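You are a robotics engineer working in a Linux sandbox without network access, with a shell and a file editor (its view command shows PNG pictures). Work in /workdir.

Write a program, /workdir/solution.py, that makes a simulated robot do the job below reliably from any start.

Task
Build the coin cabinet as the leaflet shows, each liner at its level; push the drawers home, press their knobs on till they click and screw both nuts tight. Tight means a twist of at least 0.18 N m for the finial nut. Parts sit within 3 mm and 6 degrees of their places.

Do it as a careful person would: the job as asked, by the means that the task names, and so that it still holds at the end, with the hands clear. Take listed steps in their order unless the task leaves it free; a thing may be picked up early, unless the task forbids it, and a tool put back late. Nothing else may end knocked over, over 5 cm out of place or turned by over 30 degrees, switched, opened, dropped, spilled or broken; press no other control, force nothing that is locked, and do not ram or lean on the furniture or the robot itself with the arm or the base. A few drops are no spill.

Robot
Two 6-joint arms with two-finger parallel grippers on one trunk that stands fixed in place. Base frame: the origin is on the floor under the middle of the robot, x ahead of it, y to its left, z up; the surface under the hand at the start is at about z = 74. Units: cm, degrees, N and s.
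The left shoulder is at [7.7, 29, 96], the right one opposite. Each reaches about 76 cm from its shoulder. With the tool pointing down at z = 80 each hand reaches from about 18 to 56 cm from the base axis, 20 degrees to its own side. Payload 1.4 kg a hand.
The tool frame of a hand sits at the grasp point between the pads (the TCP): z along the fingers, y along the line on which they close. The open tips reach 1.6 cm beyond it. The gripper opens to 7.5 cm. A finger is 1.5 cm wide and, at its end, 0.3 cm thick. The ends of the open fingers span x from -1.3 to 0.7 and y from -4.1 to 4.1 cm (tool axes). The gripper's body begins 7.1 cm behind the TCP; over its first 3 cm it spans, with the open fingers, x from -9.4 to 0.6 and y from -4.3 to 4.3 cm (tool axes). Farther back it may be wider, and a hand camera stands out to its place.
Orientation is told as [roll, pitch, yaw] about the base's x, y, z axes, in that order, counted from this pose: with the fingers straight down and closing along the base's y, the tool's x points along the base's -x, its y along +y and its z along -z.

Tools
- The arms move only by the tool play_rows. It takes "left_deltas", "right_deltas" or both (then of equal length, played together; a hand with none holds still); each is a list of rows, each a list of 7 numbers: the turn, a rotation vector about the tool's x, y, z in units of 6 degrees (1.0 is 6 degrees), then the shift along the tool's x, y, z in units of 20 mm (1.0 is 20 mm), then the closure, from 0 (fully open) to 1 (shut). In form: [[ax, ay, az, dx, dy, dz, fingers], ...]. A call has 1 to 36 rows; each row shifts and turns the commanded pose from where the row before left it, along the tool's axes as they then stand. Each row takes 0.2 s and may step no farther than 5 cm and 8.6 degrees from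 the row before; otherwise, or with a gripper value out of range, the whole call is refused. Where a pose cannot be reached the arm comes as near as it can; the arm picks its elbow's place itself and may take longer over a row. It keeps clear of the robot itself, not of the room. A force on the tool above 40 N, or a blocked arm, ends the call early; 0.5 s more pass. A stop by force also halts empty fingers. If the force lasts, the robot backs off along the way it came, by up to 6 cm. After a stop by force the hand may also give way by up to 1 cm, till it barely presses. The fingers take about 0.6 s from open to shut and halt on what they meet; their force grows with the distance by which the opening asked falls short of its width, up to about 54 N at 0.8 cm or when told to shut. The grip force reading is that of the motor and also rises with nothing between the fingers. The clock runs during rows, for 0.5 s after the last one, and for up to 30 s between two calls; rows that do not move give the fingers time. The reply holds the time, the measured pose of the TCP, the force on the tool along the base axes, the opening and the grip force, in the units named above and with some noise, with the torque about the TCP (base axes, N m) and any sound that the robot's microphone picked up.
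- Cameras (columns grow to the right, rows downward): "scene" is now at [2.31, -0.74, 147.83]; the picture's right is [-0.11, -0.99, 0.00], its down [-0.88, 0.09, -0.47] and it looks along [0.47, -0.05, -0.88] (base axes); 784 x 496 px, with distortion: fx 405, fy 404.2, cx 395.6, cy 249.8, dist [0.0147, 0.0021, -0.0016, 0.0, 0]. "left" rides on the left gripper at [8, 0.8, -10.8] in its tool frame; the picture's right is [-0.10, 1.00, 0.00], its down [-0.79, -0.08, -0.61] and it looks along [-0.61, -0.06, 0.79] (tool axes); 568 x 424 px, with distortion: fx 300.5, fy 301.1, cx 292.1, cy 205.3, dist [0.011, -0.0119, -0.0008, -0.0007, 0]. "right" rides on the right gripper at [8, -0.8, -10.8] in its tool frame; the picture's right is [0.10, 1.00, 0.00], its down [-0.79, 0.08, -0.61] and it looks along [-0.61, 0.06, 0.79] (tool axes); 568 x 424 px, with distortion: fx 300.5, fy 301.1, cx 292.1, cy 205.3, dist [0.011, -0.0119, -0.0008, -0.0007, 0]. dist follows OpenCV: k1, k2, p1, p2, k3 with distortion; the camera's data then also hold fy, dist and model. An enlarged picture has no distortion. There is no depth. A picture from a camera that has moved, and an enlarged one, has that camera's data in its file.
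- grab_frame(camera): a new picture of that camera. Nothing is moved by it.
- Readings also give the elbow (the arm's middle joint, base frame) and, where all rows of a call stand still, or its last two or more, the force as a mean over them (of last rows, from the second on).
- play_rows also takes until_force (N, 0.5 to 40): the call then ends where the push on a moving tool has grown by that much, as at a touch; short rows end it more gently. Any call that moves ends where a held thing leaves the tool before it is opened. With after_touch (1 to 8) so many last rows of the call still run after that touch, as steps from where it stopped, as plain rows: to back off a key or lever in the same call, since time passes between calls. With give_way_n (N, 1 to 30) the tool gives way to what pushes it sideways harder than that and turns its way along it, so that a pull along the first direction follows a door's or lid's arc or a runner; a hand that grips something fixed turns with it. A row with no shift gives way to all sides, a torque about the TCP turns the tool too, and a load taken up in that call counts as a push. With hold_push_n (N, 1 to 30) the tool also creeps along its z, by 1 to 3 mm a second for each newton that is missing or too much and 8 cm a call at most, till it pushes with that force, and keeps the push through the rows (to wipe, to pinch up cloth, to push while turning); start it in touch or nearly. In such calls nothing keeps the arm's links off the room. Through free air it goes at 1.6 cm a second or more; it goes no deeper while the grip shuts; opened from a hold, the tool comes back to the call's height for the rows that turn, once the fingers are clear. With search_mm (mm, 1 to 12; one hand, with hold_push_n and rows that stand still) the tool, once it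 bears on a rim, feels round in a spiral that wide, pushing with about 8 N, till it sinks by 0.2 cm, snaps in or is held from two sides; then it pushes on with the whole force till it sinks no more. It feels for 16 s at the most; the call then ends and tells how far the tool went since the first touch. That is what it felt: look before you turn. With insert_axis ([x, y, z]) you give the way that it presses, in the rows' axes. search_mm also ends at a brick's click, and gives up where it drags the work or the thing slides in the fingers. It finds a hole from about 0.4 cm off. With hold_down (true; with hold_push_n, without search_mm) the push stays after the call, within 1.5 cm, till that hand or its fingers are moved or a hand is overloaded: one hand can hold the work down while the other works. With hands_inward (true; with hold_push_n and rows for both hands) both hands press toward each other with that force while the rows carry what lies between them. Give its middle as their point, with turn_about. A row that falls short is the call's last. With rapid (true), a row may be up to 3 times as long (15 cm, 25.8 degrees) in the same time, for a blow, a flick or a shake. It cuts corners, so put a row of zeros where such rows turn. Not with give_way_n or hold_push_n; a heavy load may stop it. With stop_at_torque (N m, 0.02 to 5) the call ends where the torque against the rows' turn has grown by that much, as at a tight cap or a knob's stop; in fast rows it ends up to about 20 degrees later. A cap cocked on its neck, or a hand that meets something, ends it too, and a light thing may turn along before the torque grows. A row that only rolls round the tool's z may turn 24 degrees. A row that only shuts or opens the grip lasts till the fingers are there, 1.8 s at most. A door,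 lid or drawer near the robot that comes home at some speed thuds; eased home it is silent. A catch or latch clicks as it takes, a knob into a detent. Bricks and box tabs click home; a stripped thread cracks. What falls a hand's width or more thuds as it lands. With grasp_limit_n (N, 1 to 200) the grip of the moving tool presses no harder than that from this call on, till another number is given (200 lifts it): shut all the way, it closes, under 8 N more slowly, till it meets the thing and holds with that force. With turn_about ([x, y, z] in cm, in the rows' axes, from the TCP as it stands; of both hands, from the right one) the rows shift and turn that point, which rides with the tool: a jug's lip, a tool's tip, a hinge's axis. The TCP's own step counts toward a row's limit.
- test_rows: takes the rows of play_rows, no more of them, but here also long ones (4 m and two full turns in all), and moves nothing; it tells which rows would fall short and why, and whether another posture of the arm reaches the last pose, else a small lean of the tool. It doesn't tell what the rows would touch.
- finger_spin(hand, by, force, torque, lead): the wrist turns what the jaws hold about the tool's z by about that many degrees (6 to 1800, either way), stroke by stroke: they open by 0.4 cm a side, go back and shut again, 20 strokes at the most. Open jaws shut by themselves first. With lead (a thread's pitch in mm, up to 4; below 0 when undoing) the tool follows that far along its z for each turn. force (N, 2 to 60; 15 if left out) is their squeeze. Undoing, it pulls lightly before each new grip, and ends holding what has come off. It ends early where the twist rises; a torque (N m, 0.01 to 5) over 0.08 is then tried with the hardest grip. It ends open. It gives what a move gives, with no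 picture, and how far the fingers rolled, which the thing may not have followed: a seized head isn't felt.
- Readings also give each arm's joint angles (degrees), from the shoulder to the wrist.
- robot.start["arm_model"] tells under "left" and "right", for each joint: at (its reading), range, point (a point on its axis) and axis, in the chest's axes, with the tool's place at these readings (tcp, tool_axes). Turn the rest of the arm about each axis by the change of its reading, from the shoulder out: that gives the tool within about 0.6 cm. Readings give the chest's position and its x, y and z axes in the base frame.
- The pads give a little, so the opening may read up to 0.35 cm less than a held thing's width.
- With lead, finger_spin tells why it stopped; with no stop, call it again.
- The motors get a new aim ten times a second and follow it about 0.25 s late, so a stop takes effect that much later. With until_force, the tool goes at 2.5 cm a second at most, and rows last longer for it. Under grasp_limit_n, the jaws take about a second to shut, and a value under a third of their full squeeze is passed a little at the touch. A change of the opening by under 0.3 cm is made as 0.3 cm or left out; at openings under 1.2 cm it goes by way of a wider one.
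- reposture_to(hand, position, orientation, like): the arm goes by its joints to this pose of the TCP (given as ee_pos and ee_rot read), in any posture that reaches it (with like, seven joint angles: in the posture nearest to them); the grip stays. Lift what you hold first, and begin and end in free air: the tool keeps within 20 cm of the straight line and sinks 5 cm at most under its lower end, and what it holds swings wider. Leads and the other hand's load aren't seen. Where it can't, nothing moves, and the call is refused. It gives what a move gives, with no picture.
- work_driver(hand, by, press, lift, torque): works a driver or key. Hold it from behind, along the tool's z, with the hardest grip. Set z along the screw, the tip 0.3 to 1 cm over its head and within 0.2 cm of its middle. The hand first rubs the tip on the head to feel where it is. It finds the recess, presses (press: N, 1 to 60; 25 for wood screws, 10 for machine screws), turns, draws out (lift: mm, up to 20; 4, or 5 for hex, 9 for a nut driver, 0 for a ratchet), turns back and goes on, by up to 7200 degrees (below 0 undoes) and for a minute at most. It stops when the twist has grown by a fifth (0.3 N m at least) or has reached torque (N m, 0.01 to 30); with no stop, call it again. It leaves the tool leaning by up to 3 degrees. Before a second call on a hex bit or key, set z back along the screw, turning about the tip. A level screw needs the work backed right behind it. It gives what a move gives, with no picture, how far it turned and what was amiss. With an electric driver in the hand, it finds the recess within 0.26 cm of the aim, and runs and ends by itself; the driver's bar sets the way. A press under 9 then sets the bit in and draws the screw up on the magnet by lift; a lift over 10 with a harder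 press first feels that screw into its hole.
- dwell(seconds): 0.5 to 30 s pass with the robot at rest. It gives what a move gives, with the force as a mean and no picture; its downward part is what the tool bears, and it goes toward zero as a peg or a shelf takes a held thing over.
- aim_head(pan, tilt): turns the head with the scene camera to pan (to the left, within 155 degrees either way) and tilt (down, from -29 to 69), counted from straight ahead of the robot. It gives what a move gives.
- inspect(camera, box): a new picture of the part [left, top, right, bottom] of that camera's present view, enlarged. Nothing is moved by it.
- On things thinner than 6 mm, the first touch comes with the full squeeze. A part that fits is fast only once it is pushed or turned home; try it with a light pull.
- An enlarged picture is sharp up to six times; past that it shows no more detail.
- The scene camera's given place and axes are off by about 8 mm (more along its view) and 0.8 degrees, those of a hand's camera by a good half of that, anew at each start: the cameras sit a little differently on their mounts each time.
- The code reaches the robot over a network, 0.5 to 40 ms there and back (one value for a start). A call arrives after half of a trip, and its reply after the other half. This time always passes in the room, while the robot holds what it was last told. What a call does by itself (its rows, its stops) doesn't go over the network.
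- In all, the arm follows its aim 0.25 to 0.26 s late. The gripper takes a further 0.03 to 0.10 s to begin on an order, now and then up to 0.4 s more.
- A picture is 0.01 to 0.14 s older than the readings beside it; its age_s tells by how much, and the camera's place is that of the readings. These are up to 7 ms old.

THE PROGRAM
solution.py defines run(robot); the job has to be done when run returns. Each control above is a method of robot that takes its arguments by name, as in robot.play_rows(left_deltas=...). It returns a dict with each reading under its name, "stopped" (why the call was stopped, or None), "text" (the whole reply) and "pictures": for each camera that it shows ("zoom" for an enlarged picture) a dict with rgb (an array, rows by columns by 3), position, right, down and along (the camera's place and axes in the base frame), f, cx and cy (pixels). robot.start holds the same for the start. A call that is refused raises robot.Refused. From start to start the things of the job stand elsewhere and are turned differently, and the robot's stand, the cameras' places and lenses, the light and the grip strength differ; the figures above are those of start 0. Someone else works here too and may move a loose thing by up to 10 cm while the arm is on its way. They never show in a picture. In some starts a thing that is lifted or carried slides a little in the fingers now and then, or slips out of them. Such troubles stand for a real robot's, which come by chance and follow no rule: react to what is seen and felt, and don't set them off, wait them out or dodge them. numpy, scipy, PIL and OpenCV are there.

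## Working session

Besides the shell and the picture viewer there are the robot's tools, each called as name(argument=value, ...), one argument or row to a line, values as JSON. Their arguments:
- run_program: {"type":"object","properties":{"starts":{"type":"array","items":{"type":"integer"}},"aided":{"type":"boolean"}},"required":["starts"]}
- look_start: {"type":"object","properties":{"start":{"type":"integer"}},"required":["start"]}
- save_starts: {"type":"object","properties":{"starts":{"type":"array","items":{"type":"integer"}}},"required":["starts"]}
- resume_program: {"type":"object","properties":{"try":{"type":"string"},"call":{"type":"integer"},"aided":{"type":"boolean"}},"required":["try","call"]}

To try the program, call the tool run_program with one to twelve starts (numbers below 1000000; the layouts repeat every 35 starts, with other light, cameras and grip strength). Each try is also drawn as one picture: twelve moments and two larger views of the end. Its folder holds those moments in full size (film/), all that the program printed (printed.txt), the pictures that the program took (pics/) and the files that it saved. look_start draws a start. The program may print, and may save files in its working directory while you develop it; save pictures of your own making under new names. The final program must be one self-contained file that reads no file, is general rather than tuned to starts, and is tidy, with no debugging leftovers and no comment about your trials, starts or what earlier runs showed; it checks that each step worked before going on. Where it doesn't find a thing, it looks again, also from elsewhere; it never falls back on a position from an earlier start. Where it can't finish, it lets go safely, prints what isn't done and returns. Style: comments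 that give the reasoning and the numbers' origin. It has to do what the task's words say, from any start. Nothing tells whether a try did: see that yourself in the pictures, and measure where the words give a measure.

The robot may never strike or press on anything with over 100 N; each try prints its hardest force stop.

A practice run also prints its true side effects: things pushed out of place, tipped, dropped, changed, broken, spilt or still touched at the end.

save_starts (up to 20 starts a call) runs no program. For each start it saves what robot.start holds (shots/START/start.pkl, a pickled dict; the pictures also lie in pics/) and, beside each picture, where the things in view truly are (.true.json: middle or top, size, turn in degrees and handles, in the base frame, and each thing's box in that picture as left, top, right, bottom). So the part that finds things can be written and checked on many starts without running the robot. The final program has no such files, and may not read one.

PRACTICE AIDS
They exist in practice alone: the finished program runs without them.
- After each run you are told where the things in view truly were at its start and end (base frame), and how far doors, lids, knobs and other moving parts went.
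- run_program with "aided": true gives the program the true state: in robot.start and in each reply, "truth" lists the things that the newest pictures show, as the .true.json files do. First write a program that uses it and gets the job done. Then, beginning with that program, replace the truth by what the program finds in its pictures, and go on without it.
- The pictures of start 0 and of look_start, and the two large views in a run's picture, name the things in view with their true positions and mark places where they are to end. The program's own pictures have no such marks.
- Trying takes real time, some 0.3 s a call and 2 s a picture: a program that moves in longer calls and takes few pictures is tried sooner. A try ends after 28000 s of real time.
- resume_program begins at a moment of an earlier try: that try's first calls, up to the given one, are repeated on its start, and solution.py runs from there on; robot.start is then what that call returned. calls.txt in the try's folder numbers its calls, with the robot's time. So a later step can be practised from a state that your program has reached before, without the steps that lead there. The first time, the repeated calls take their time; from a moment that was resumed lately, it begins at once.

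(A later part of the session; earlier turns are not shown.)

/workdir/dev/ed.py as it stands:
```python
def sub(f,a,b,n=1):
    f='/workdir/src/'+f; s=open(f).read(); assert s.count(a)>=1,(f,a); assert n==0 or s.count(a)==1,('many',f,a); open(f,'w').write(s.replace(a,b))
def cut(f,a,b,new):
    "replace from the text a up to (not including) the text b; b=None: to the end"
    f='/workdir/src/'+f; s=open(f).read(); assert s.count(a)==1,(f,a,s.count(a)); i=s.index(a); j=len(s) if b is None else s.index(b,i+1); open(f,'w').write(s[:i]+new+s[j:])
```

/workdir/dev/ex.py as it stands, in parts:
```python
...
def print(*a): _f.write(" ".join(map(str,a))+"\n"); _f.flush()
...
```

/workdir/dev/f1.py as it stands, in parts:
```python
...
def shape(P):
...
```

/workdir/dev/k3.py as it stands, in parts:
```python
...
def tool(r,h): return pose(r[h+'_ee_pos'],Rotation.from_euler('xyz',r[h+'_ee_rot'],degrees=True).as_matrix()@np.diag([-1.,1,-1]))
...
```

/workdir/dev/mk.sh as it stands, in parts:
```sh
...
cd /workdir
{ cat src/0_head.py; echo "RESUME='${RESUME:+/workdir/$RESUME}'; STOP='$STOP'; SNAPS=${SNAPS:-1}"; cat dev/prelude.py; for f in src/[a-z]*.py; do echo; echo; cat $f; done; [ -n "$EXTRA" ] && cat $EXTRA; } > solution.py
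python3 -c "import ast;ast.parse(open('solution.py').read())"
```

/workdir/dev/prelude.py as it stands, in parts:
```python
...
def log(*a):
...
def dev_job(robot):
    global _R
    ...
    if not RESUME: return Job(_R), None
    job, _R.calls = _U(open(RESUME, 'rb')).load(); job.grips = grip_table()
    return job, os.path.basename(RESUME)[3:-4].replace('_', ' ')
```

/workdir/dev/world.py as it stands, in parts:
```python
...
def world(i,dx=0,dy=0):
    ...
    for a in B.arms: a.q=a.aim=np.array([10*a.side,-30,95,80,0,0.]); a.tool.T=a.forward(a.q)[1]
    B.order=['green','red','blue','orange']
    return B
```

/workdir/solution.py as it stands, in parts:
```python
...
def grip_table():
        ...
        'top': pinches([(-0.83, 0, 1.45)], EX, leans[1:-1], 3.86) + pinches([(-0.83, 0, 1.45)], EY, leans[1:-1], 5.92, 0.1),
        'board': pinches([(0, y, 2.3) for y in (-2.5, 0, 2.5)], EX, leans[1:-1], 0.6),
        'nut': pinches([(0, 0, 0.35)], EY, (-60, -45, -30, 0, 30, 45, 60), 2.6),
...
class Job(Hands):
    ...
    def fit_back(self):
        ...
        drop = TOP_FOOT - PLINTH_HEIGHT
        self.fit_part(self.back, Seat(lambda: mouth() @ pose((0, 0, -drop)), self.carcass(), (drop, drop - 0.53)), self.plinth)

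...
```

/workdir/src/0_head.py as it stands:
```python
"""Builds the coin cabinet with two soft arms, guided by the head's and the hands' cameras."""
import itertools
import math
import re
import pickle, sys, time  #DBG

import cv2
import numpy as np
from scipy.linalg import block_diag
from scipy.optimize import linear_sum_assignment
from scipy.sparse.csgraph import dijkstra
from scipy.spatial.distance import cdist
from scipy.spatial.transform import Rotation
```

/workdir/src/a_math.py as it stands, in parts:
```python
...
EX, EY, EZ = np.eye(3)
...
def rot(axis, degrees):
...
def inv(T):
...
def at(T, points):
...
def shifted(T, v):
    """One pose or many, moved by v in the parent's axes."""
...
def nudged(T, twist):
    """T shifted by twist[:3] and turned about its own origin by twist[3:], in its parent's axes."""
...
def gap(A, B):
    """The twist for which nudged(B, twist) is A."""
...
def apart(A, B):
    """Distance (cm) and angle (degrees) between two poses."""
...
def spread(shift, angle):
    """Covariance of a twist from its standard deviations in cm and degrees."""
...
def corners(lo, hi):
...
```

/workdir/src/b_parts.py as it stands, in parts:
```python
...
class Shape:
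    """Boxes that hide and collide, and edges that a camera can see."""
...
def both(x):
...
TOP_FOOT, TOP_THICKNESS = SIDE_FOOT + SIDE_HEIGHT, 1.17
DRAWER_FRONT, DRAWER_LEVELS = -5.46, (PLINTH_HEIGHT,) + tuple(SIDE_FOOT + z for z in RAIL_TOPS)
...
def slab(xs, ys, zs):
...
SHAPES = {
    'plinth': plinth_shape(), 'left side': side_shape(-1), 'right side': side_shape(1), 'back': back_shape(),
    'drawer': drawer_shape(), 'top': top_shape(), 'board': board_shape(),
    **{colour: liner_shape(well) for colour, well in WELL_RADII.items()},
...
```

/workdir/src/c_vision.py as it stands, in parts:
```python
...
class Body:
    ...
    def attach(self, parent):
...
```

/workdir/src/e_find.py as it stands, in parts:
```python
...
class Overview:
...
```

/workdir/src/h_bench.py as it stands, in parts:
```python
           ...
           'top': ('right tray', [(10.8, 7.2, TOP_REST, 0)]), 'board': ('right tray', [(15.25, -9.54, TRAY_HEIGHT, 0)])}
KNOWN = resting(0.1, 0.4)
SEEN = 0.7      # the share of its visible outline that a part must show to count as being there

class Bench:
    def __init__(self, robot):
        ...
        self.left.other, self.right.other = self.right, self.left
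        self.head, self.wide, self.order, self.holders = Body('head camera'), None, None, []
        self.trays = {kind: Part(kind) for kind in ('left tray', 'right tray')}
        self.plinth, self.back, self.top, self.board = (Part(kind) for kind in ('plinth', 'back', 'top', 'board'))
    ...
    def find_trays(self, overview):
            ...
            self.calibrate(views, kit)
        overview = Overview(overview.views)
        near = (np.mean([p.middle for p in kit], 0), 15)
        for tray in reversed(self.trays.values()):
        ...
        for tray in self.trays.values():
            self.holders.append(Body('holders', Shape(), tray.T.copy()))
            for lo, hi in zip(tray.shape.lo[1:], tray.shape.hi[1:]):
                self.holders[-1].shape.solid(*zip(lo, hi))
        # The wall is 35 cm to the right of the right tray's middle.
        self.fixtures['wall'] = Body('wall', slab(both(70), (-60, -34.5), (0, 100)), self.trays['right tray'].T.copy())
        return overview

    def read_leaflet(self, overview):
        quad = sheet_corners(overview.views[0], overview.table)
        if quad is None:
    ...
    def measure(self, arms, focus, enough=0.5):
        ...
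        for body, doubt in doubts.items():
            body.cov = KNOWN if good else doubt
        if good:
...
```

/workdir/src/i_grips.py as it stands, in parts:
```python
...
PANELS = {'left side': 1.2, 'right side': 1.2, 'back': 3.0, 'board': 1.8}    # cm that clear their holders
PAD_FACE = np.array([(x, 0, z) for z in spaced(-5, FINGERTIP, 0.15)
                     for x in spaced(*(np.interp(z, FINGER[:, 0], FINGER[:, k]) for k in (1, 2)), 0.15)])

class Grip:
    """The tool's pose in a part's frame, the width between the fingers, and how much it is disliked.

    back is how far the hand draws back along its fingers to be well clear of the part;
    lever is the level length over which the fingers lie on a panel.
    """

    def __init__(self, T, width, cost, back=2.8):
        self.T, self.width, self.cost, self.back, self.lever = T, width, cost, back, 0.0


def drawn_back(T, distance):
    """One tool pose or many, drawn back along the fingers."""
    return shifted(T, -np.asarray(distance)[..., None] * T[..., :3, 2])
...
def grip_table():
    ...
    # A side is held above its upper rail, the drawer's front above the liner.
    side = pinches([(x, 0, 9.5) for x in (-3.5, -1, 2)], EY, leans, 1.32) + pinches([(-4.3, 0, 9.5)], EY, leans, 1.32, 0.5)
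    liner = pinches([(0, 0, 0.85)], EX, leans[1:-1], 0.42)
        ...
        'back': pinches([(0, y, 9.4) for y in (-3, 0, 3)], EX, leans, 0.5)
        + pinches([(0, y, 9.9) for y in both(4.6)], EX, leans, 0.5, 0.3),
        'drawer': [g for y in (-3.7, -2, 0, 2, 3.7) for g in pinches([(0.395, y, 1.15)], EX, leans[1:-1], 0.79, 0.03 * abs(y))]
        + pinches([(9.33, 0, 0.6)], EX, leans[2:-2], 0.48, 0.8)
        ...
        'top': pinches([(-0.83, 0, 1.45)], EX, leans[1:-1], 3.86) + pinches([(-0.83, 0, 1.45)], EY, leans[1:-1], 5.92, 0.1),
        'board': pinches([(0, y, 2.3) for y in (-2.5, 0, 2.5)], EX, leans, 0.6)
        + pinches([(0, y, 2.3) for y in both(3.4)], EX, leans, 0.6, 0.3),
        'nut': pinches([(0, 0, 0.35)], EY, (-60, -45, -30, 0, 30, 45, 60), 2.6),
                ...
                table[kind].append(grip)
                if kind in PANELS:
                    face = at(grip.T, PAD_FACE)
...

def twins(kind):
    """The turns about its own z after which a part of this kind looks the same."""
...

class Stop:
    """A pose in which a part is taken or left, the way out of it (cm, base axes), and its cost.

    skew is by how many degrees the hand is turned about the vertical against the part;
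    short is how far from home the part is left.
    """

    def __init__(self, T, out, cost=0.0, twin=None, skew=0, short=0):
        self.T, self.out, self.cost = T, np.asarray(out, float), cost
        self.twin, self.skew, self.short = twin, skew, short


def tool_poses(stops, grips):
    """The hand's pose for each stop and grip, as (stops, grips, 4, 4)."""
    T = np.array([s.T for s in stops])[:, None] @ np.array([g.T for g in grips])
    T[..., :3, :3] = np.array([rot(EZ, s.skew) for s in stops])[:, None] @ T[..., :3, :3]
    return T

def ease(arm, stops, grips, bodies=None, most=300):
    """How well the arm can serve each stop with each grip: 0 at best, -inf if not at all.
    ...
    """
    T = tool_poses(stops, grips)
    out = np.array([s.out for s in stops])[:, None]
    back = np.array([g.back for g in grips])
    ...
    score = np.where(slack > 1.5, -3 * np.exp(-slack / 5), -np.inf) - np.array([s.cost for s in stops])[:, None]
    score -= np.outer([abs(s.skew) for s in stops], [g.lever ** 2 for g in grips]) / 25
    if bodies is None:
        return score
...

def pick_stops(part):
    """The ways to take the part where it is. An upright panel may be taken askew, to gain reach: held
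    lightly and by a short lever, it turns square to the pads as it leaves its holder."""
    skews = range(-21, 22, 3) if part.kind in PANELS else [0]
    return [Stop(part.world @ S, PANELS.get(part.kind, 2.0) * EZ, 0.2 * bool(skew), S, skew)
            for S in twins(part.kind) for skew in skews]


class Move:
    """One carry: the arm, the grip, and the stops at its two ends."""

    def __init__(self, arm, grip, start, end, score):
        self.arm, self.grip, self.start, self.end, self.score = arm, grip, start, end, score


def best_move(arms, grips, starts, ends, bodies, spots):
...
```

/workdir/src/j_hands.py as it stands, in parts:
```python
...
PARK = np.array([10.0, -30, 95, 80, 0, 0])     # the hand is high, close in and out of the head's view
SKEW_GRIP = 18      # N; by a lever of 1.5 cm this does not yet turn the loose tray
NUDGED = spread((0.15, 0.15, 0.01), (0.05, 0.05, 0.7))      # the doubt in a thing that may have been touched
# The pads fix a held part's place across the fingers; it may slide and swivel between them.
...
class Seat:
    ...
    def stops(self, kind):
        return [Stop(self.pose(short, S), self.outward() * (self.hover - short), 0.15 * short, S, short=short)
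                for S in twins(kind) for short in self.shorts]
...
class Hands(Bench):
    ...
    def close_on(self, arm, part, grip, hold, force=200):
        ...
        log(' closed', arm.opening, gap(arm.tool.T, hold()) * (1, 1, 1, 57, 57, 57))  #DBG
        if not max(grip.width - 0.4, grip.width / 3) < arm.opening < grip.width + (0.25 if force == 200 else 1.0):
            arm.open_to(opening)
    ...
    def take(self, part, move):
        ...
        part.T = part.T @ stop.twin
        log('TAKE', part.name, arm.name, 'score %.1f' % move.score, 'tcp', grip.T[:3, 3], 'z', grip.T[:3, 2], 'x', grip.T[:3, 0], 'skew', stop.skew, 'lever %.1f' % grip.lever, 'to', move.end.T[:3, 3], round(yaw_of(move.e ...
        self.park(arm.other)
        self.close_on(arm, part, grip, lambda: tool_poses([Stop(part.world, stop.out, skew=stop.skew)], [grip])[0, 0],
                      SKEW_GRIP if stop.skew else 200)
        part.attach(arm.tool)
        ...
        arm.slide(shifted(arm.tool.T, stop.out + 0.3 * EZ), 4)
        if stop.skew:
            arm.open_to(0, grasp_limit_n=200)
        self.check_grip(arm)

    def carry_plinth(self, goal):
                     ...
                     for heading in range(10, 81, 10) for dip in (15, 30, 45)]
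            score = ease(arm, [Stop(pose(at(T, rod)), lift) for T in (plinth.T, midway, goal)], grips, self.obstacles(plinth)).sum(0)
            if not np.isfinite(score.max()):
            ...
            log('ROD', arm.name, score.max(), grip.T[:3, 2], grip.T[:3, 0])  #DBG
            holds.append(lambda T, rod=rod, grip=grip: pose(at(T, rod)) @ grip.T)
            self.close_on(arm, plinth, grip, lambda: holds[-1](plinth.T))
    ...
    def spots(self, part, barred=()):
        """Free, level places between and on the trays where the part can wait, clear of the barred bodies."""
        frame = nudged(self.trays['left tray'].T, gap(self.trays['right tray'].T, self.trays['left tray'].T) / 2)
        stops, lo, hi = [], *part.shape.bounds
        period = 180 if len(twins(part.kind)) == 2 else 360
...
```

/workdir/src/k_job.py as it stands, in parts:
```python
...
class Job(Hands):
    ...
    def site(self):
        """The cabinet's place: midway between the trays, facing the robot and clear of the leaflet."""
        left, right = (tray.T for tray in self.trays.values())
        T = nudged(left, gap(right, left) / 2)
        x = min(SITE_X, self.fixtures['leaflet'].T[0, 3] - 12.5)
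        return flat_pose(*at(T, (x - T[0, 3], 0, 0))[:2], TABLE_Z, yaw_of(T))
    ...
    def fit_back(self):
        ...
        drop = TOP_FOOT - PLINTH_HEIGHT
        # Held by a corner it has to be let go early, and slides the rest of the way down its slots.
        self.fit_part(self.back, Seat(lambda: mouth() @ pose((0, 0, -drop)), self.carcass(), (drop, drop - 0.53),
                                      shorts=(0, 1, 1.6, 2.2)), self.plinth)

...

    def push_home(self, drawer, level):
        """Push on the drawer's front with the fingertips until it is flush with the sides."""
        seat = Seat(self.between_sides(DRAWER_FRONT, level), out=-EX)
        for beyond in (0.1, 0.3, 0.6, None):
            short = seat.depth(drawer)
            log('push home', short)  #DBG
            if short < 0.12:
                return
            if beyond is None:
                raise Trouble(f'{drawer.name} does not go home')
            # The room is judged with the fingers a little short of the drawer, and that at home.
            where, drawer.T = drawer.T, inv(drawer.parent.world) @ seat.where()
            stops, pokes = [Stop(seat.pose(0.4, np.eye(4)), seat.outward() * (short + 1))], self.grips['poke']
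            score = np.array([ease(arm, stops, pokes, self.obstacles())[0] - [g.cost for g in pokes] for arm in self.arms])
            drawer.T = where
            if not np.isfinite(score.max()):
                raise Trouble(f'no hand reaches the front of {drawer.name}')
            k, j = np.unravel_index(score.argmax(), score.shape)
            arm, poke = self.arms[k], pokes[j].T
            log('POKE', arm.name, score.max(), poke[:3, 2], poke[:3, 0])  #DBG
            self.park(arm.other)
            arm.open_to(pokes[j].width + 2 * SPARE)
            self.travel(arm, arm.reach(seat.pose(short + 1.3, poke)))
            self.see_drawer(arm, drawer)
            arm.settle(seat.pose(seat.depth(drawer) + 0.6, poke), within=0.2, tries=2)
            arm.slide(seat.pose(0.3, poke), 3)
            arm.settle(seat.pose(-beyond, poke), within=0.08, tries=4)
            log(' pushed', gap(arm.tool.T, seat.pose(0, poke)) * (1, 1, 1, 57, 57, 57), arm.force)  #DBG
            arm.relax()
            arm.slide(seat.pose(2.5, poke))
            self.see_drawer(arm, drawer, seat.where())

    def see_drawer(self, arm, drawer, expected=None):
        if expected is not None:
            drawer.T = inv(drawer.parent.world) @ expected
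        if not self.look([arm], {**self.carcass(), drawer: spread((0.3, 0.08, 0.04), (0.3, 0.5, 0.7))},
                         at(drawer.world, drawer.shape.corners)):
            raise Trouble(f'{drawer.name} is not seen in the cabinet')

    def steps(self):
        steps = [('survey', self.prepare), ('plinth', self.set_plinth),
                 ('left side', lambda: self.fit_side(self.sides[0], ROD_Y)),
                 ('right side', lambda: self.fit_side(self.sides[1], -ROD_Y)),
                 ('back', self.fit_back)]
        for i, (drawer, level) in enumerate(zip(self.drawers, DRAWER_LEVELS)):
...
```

```bash
cd /workdir && cat > dev/b2.py <<'E'
exec(open('/workdir/dev/world.py').read())
G=grip_table()
for i in range(12):
    B=world(i); B.grips=G; tr=B.trays['right tray'].T
    out=[]
    for p in B.nuts+B.knobs:
        if not p.found: out.append('?'); continue
        s=max((ease(a,pick_stops(p),G[p.kind],B.obstacles(p))-[g.cost for g in G[p.kind]]).max() for a in B.arms)
        out.append('%s(%.0f,%.0f)%.1f'%('N' if p.kind=='nut' else 'U' if p.T[2,2]>.9 else 'L',*at(inv(tr),p.T[:3,3])[:2],s))
    print(i,tr[:2,3].round(0),' '.join(out))
E
python3 dev/b2.py; ls runs | grep 007 | wc -l
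```

```text
0 [ 43. -29.] N(28,-10)-inf N(6,-5)-0.5 L(-13,-16)-1.8 L(13,-21)-0.6 U(-9,-13)-0.4 L(-8,5)-0.7
1 [ 49. -29.] N(9,-12)-0.4 N(11,-6)-0.4 L(4,-19)-0.5 U(-8,-13)-0.5 U(-14,-13)-0.4 L(3,-14)-inf
2 [ 35. -14.] N(9,-12)-0.6 N(8,-4)-0.5 L(1,-20)-0.6 L(0,-12)-1.0 U(-4,-13)-0.5 U(-14,-13)-0.5
3 [ 42. -30.] N(9,-12)-0.5 N(8,-3)-0.4 L(-18,-11)-inf L(-4,-14)-inf L(-8,-11)-1.1 U(-14,-13)-0.4
4 [ 43. -14.] N(9,-12)-0.6 N(10,-4)-0.5 U(2,-13)-0.4 U(-3,-13)-0.4 U(-9,-13)-0.5 U(-14,-13)-0.5
5 [ 43. -35.] N(26,-10)-inf N(12,-5)-0.5 L(4,-16)-0.7 L(5,-13)-0.5 L(7,-10)-0.7 L(11,-9)-0.6
6 [ 43. -18.] N(8,-12)-0.5 N(6,-7)-0.5 L(9,-22)-0.6 L(-2,-19)-0.7 L(-11,-13)-inf U(-9,-13)-0.5
7 [ 42. -25.] N(8,-12)-0.4 N(11,-4)-0.5 L(6,-21)-0.6 L(-11,-19)-0.7 L(-7,-13)-1.1 U(-14,-13)-0.5
8 [ 43. -24.] N(9,-12)-0.5 N(11,-7)-0.6 L(7,-25)-0.5 L(-11,-12)-1.0 U(2,-13)-0.4 U(-14,-13)-0.4
9 [ 39. -25.] N(29,-11)-0.6 N(7,-4)-0.5 L(21,-15)-0.8 L(12,-13)-0.7 L(-5,-12)-0.9 U(-14,-13)-0.5
10 [ 44. -19.] N(32,-11)-inf N(12,-6)-0.4 L(1,-13)-0.8 L(-7,-11)-inf U(-14,-13)-0.5 L(-14,6)-0.8
11 [ 37. -20.] N(13,-13)-1.0 N(9,-4)-0.4 L(-8,-16)-0.7 L(15,-9)-inf L(10,-13)-0.4 L(-11,-13)-inf
12
```

View /workdir/v/m0.png

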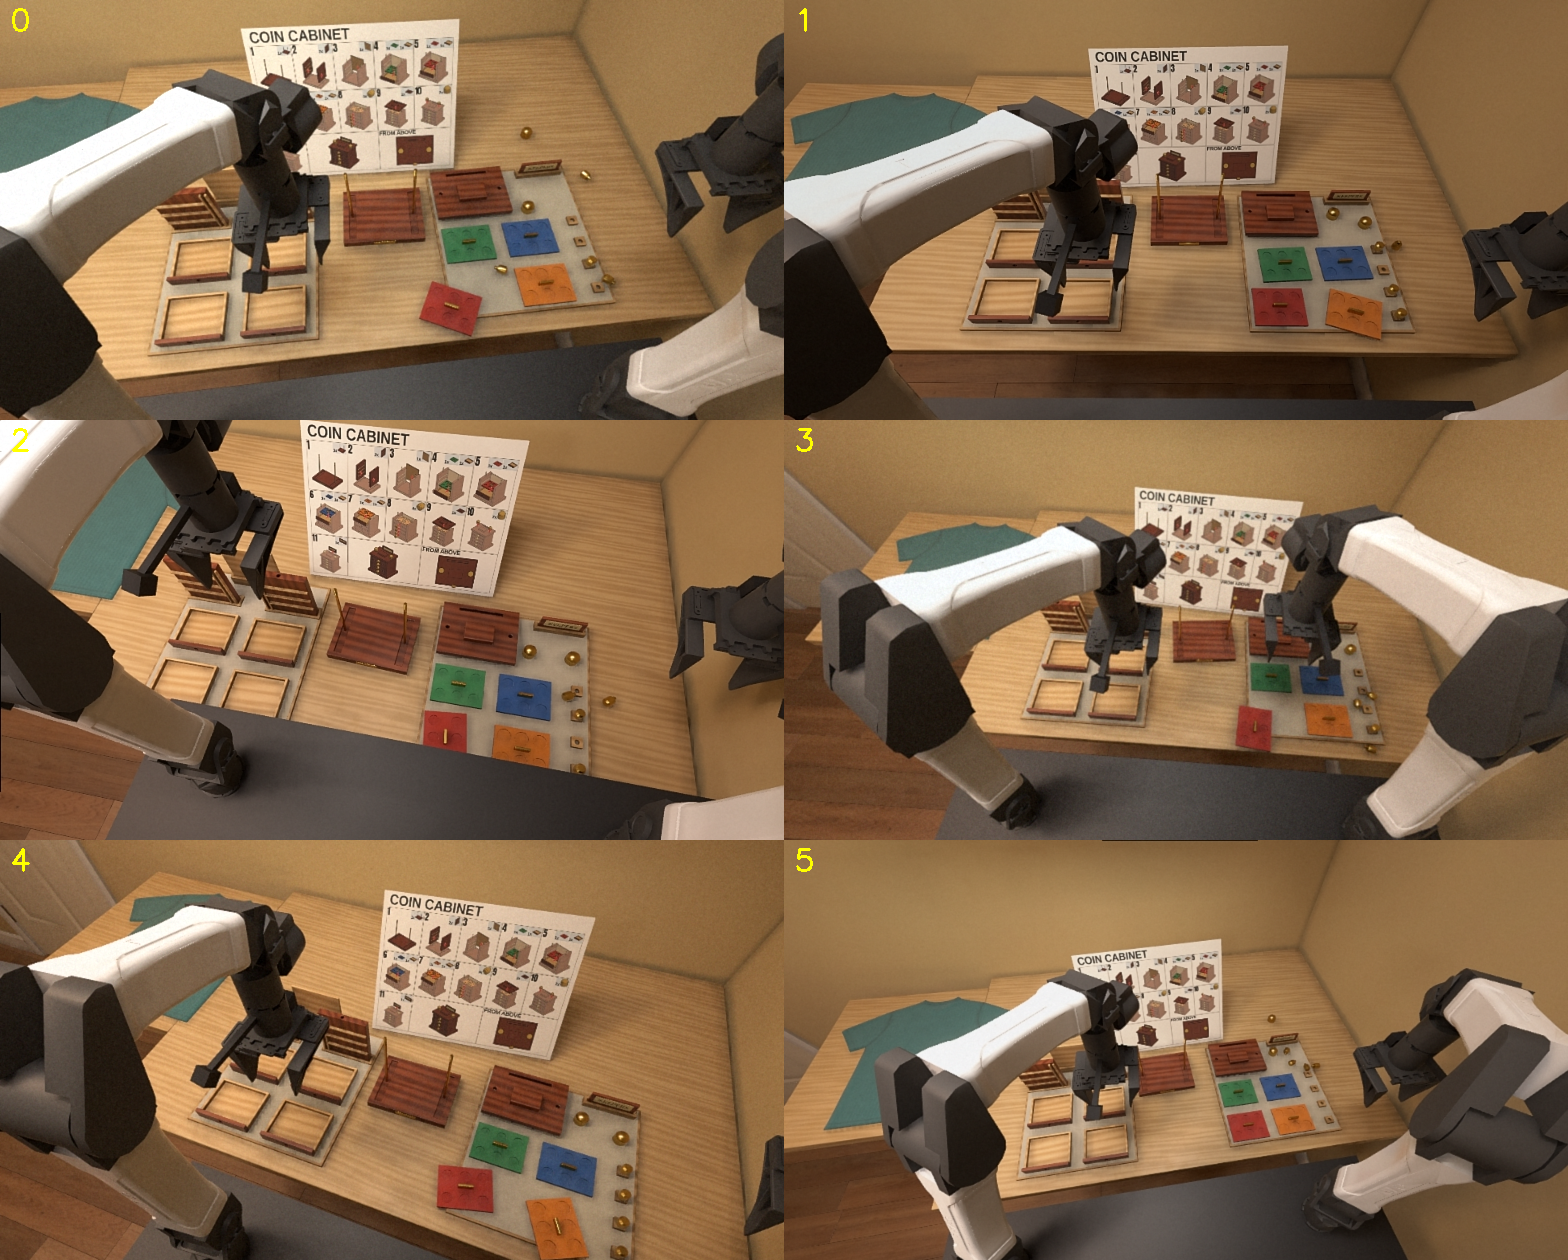

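```bash
cd /workdir && python3 - <<'E'
exec(open('dev/ed.py').read())
cut('i_grips.py','PAD_FACE =','def drawn_back','''

class Grip:
    """The tool's pose in a part's frame, the width between the fingers, and how much it is disliked.

    back is how far the hand draws back along its fingers to be well clear of the part.
    """

    def __init__(self, T, width, cost, back=2.8):
        self.T, self.width, self.cost, self.back = T, width, cost, back


''')
sub('i_grips.py'," + pinches([(-4.3, 0, 9.5)], EY, leans, 1.32, 0.5)","")
sub('i_grips.py',"\n        + pinches([(0, y, 9.9) for y in both(4.6)], EX, leans, 0.5, 0.3),",",")
sub('i_grips.py',"EX, leans, 0.6)\n        + pinches([(0, y, 2.3) for y in both(3.4)], EX, leans, 0.6, 0.3),","EX, leans[1:-1], 0.6),")
cut('i_grips.py',"                if kind in PANELS:","def twins(",'''    return table


def hooks(kind):
    """Grips that reach forward over the top edge of an upright panel, to pull it along by."""
    lo, hi = SHAPES[kind].bounds
    grips = []
    for y, tilt, lean, roll, facing in itertools.product(
            (-2.5, 0, 2.5), (15, 25, 35), (-40, -20, 0, 20, 40), both(90), (0, 180)):
        R = rot(EZ, facing) @ rot(EY, 180 - tilt) @ rot(EX, lean) @ rot(EZ, roll)
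        # The pads meet the panel with their tips on one face and at its top edge on the other.
        width = (hi[0] - lo[0]) / math.cos(math.radians(tilt)) + 1.5 * math.sin(math.radians(tilt))
        grips.append(Grip(pose((0, y, hi[2] - 0.8) - 0.8 * R[:, 2], R), width, tilt / 30 + abs(lean) / 60 + abs(y) / 8))
    return grips


def pokes():
    """Ways to touch a face that looks along -x with both fingertips, in the frame of the point touched."""
    grips = []
    for dip, heading, roll in itertools.product(range(15, 91, 15), range(-45, 46, 15), range(0, 360, 90)):
        R = rot(EZ, heading) @ rot(EY, 90 + dip) @ rot(EZ, roll)
        tips = corners((-0.8, -0.9, FINGERTIP), (0.65, 0.9, FINGERTIP)) @ R.T
        foremost = tips[tips[:, 0] > tips[:, 0].max() - 0.01].mean(0)
        grips.append(Grip(pose(-foremost, R), 0.5, abs(heading) / 40 + 0.3 * (roll % 180 > 0)))
    return grips


''')
cut('i_grips.py','class Stop:','def ease(','''class Stop:
    """A pose in which a part is taken or left, the way out of it (cm, base axes), and its cost.

    twin is the turn of the part that it stands for, short how far from home the part is left.
    """

    def __init__(self, T, out, cost=0.0, twin=None, short=0):
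        self.T, self.out, self.cost, self.twin, self.short = T, np.asarray(out, float), cost, twin, short


''')
sub('i_grips.py',"    T = tool_poses(stops, grips)\n","    T = np.array([s.T for s in stops])[:, None] @ np.array([g.T for g in grips])\n")
sub('i_grips.py',"""    score -= np.outer([abs(s.skew) for s in stops], [g.lever ** 2 for g in grips]) / 25
""","")
cut('i_grips.py','def pick_stops(','class Move','''def pick_stops(part):
    return [Stop(part.world @ S, PANELS.get(part.kind, 2.0) * EZ, twin=S) for S in twins(part.kind)]


def best_grip(arms, stops, grips, bodies):
    """The arm and the grip that serve all of the stops best."""
    score = np.array([ease(arm, stops, grips, bodies, 600).sum(0) - [g.cost for g in grips] for arm in arms])
    if not np.isfinite(score.max()):
        raise Trouble('no hand reaches there')
    k, j = np.unravel_index(score.argmax(), score.shape)
    log('GRIP', arms[k].name, score.max(), grips[j].T[:3, 3], 'z', grips[j].T[:3, 2], 'x', grips[j].T[:3, 0])  #DBG
    return arms[k], grips[j]


''')
sub('j_hands.py',"SKEW_GRIP = 18      # N; by a lever of 1.5 cm this does not yet turn the loose tray\n","")
sub('j_hands.py',"S, short=short)","S, short)")
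sub('j_hands.py',"'skew', stop.skew, 'lever %.1f' % grip.lever, ","")
sub('j_hands.py',"""lambda: tool_poses([Stop(part.world, stop.out, skew=stop.skew)], [grip])[0, 0],
                      SKEW_GRIP if stop.skew else 200)""","lambda: part.world @ grip.T)")
sub('j_hands.py',"""        if stop.skew:
            arm.open_to(0, grasp_limit_n=200)
""","")
sub('j_hands.py',"if not max(grip.width - 0.4, grip.width / 3) < arm.opening < grip.width + (0.25 if force == 200 else 1.0):",
 "if not max(grip.width - (0.4 if force == 200 else 1), grip.width / 3) < arm.opening < grip.width + 0.3:")
cut('j_hands.py',"            score = ease(arm, [Stop(pose(at(T, rod)), lift)","            holds.append(","""            stops = [Stop(pose(at(T, rod)), lift) for T in (plinth.T, midway, goal)]
            grip = best_grip([arm], stops, grips, self.obstacles(plinth))[1]
""")
sub('j_hands.py',"""        frame = nudged(self.trays['left tray'].T, gap(self.trays['right tray'].T, self.trays['left tray'].T) / 2)
        stops, lo, hi = [], *part.shape.bounds""","""        frame, stops, lo, hi = self.between, [], *part.shape.bounds""")
sub('h_bench.py',"""            self.holders.append(Body('holders', Shape(), tray.T.copy()))""","""            self.holders.append(Body('holders', Shape(), parent=tray))""")
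sub('h_bench.py',"""        # The wall is 35 cm to the right of the right tray's middle.
        self.fixtures['wall'] = Body('wall', slab(both(70), (-60, -34.5), (0, 100)), self.trays['right tray'].T.copy())
        return overview
""","""        return overview

    def note_trays(self):
        """Remember where the trays belong. The wall is 35 cm to the right of the right one's middle."""
        self.homes = {tray: tray.T for tray in self.trays.values()}
        left, right = self.homes.values()
        self.between = nudged(left, gap(right, left) / 2)
        self.fixtures['wall'] = Body('wall', slab(both(70), (-60, -34.5), (0, 100)), right)
""")
sub('h_bench.py',"""            overview = Overview(overview.views)
        self.search_brass""","""            self.note_trays()
            overview = Overview(overview.views)
        self.search_brass""")
sub('h_bench.py',"""        self.head, self.wide, self.order, self.holders = Body('head camera'), None, None, []
""","""        self.head, self.wide, self.order = Body('head camera'), None, None
        self.holders, self.homes, self.between, self.views = [], {}, None, []
""")
# anchor the plinth on the table
sub('h_bench.py',"""            body.cov = KNOWN if good else doubt""","""            body.cov = doubt if not good else ON_TABLE if body is self.plinth else KNOWN""")
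sub('h_bench.py',"""KNOWN = resting(0.1, 0.4)
""","""KNOWN, ON_TABLE = resting(0.1, 0.4), spread((0.1, 0.1, 0.005), (0.03, 0.03, 0.4))
""")
sub('j_hands.py',"NUDGED = spread((0.15, 0.15, 0.01), (0.05, 0.05, 0.7))","NUDGED = spread((0.15, 0.15, 0.005), (0.03, 0.03, 0.7))")
cut('k_job.py',"        left, right = (tray.T for tray in self.trays.values())","        x = min(SITE_X","        T = self.between\n")
sub('k_job.py',"""        # Held by a corner it has to be let go early, and slides the rest of the way down its slots.
        self.fit_part(self.back, Seat(lambda: mouth() @ pose((0, 0, -drop)), self.carcass(), (drop, drop - 0.53),
                                      shorts=(0, 1, 1.6, 2.2)), self.plinth)""",
"""        self.fit_part(self.back, Seat(lambda: mouth() @ pose((0, 0, -drop)), self.carcass(), (drop, drop - 0.53)), self.plinth)""")
cut('k_job.py',"    def push_home(self","    def steps(",'''    def push_home(self, drawer, level):
        """Push on the drawer's front until it is flush with the sides."""
        seat = Seat(self.between_sides(DRAWER_FRONT, level), self.carcass(), out=-EX)
        for beyond in (0.1, 0.3, 0.6, None):
            log('push home', seat.depth(drawer))  #DBG
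            if seat.depth(drawer) < 0.12:
                return
            if beyond is None:
                raise Trouble(f'{drawer.name} does not go home')
            self.push(drawer, (0, 0, 1.3), seat, beyond, spread((0.3, 0.08, 0.04), (0.3, 0.5, 0.7)))

    @contextlib.contextmanager
    def loaded(self, tray):
        """Within this block, what stands on the tray moves with it."""
        riders = [p for p in self.parts if p.found and p.parent is None
                  and np.all(np.abs(at(inv(tray.T), p.middle)[:2]) < tray.shape.hi[0, :2])]
        for part in riders:
            part.attach(tray)
        try:
            yield
        finally:
            for part in riders:
                part.attach(None)

    def draw_near(self, tray, panel):
        """The fingers cannot close square on a panel at the far end of the reach, and askew it would jam
        in its slot. So its tray is first drawn nearer, by the panel."""
        upright = [g for g in self.grips[panel.kind] if g.T[2, 2] < -0.8]
        for _ in range(3):
            pull = -tray.T[:3, 0]
            distance = next((d for d in range(12) if max(
                ease(arm, [Stop(shifted(s.T, d * pull), s.out) for s in pick_stops(panel)], upright).max()
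                for arm in self.arms) > -0.9), 0)
            log('DRAW', distance)  #DBG
            if not distance or np.abs(at(inv(tray.T), panel.middle)[0] - 15.2) > 1:
                return
            pull = (distance + 1.3) * pull
            arm, grip = best_grip(self.arms, [Stop(panel.T, pull)], hooks(panel.kind), self.obstacles(panel))
            self.park(arm.other)
            self.close_on(arm, panel, grip, lambda: panel.T @ grip.T, 12)
            before = arm.tool.T[:3, 3]
            arm.slide(shifted(arm.tool.T, pull), 2.5)
            arm.relax()
            with self.loaded(tray):
                tray.T = shifted(tray.T, (arm.tool.T[:3, 3] - before) * (1, 1, 0))
                arm.open_to(grip.width + 2)
                arm.slide(drawn_back(arm.tool.T, 3.5))
                if not self.look([arm], {tray: spread((0.6, 0.6, 0.005), (0.03, 0.03, 2))}, at(tray.T, tray.shape.corners)):
                    raise Trouble(f'the {tray.name} is not seen')

    def put_back(self, tray):
        """Push a tray that was drawn near back to its place."""
        for _ in range(3):
            distance = (self.homes[tray] - tray.T)[:3, 3] @ tray.T[:3, 0]
            log('tray off', gap(tray.T, self.homes[tray]) * (1, 1, 1, 57, 57, 57))  #DBG
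            if distance < 1.5:
                return
            home = tray.T @ pose((distance, 0, 0))
            with self.loaded(tray):
                self.push(tray, (tray.shape.lo[0, 0], 0, 0.4), Seat(lambda: home, out=-EX), 0,
                          spread((0.6, 0.6, 0.005), (0.03, 0.03, 2)))

''')
sub('k_job.py',"""                 ('left side', lambda""","""                 ('draw left', lambda: self.draw_near(self.trays['left tray'], self.back)),
                 ('left side', lambda""")
sub('k_job.py',"""('back', self.fit_back)]""","""('back', self.fit_back), ('left tray', lambda: self.put_back(self.trays['left tray']))]""")
sub('0_head.py','import itertools\n','import contextlib\nimport itertools\n')
open('src/j_hands.py','a').write('''
    def push(self, body, point, seat, beyond, doubt):
        """Push the body into its seat, and try to by beyond, with the fingertips at this point of its front."""
        def see():
            if not self.look([arm], {**seat.hosts, body: doubt}, at(body.world, body.shape.corners)):
                raise Trouble(f'the {body.name} is not seen')

        def move_to(T):
            body.T = T if body.parent is None else inv(body.parent.world) @ T

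        # The room is judged with the body at home and the fingers a little short of it.
        now, way_out = body.world, seat.outward() * (seat.depth(body) + 1)
        move_to(seat.where())
        try:
            arm, grip = best_grip(self.arms, [Stop(seat.pose(0.4, pose(point)), way_out)], pokes(), self.obstacles())
        finally:
            move_to(now)
        poke = pose(point) @ grip.T
        self.park(arm.other)
        arm.open_to(grip.width + 2 * SPARE)
        self.travel(arm, arm.reach(seat.pose(seat.depth(body) + 1.3, poke)))
        see()
        arm.settle(seat.pose(seat.depth(body) + 0.6, poke), within=0.2, tries=2)
        arm.slide(seat.pose(0.3, poke), 3)
        arm.settle(seat.pose(-beyond, poke), within=0.08, tries=4)
        log(' pushed', gap(arm.tool.T, seat.pose(0, poke)) * (1, 1, 1, 57, 57, 57), arm.force)  #DBG
        arm.relax()
        arm.slide(seat.pose(2.5, poke))
        move_to(seat.where())
        see()
''')
# dev: old checkpoints lack the new attributes
s=open('dev/prelude.py').read()
s=s.replace("job.grips = grip_table()\n    return job, os","job.grips = grip_table()\n    if not hasattr(job, 'homes'):\n        job.note_trays()\n        for h, t in zip(job.holders, job.trays.values()): h.T, h.parent = np.eye(4), t\n    return job, RESTEP or os")
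open('dev/prelude.py','w').write(s)
s=open('dev/mk.sh').read(); s=s.replace("STOP='$STOP';","STOP='$STOP'; RESTEP='$RESTEP';"); open('dev/mk.sh','w').write(s)
s=open('dev/world.py').read(); s=s.replace("    B.order=","    B.note_trays()\n    B.order="); open('dev/world.py','w').write(s)
E
cat > dev/b1.py <<'E'
exec(open('/workdir/dev/world.py').read())
G=grip_table()
for i,dx in ((0,0),(1,0),(1,1.5),(5,0),(5,5),(4,5),(2,0),(10,5)):
    B=world(i,dx); B.grips=G; B.plinth.T=B.site(); out=[]
    for tray,panel in zip(B.trays.values(),(B.back,B.board)):
        upright = [g for g in G[panel.kind] if g.T[2, 2] < -0.8]; pull=-tray.T[:3,0]
        d=next((d for d in range(12) if max(ease(arm, [Stop(shifted(s.T, d * pull), s.out) for s in pick_stops(panel)], upright).max() for arm in B.arms) > -0.9), 0)
        try:
            a,g=best_grip(B.arms,[Stop(panel.T,pull*(d+1.3))],hooks(panel.kind),B.obstacles(panel)); r='%s %.1f'%(a.name[0],g.cost)
        except Trouble: r='NO HOOK'
        out.append(f'draw {d} {r}')
        if d:
            home=tray.T
            with B.loaded(tray): tray.T=shifted(tray.T,pull*(d+.5))
    def go(p,seat,host):
        t=time.time(); m=B.plan(p,seat.stops(p.kind),list)
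        out.append(f'{p.name[:6]} '+(f'{m.arm.name[0]} {m.score:.1f} ln {math.degrees(math.acos(-m.grip.T[2,2])):.0f}' if m else 'NONE'))
        p.parent=B.plinth; p.T=inv(B.plinth.T)@seat.where()
    B.fit_part=go; x=B.back.T[:2,3].round(1)
    for n,s in B.steps()[3:6]: s()
    B.top.parent=B.plinth; B.top.T=pose((0,0,TOP_FOOT))
    go(B.board,Seat(B.in_cabinet(pose((4.78,0,TOP_FOOT+0.5))),{},(0.7,)),None)
    for tray in B.trays.values():
        d=apart(tray.T,B.homes[tray])[0]
        with B.loaded(tray): tray.T=B.homes[tray]
        try:
            a,g=best_grip(B.arms,[Stop(tray.T@pose((-17.64,0,.4)),-EX*(d+1))],pokes(),B.obstacles()); out.append('poke %s %.1f'%(a.name[0],g.T[2,2]))
        except Trouble: out.append('NO POKE')
    print(i,x,' | '.join(out))
E
time python3 dev/b1.py
```

```text
  File "<stdin>", line 97
    """Remember where the trays belong. The wall is 35 cm to the right of the right one's middle."""
                                                                                       ^
SyntaxError: unterminated string literal (detected at line 97)
Traceback (most recent call last):
  File "/workdir/dev/b1.py", line 9, in <module>
    a,g=best_grip(B.arms,[Stop(panel.T,pull*(d+1.3))],hooks(panel.kind),B.obstacles(panel)); r='%s %.1f'%(a.name[0],g.cost)
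        ^^^^^^^^^
NameError: name 'best_grip' is not defined

real	0m1.988s
user	0m2.057s
sys	0m0.144s
```

```bash
ls -t /tmp/bash_jobs.$UID | head -3; d=/tmp/bash_jobs.$UID/$(ls -t /tmp/bash_jobs.$UID | sed -n 2p); ls -la $d; grep -l "def draw_near" -r /tmp/bash_jobs.$UID /tmp/*.sh /tmp/sh-* 2>/dev/null | head
```

```text
4c7edefa2dac
total 12
drwx------ 3 agent agent 4096 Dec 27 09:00 .
drwxrwxrwt 5 root  root  4096 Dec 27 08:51 ..
drwx------ 2 agent agent 4096 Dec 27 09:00 4c7edefa2dac
```

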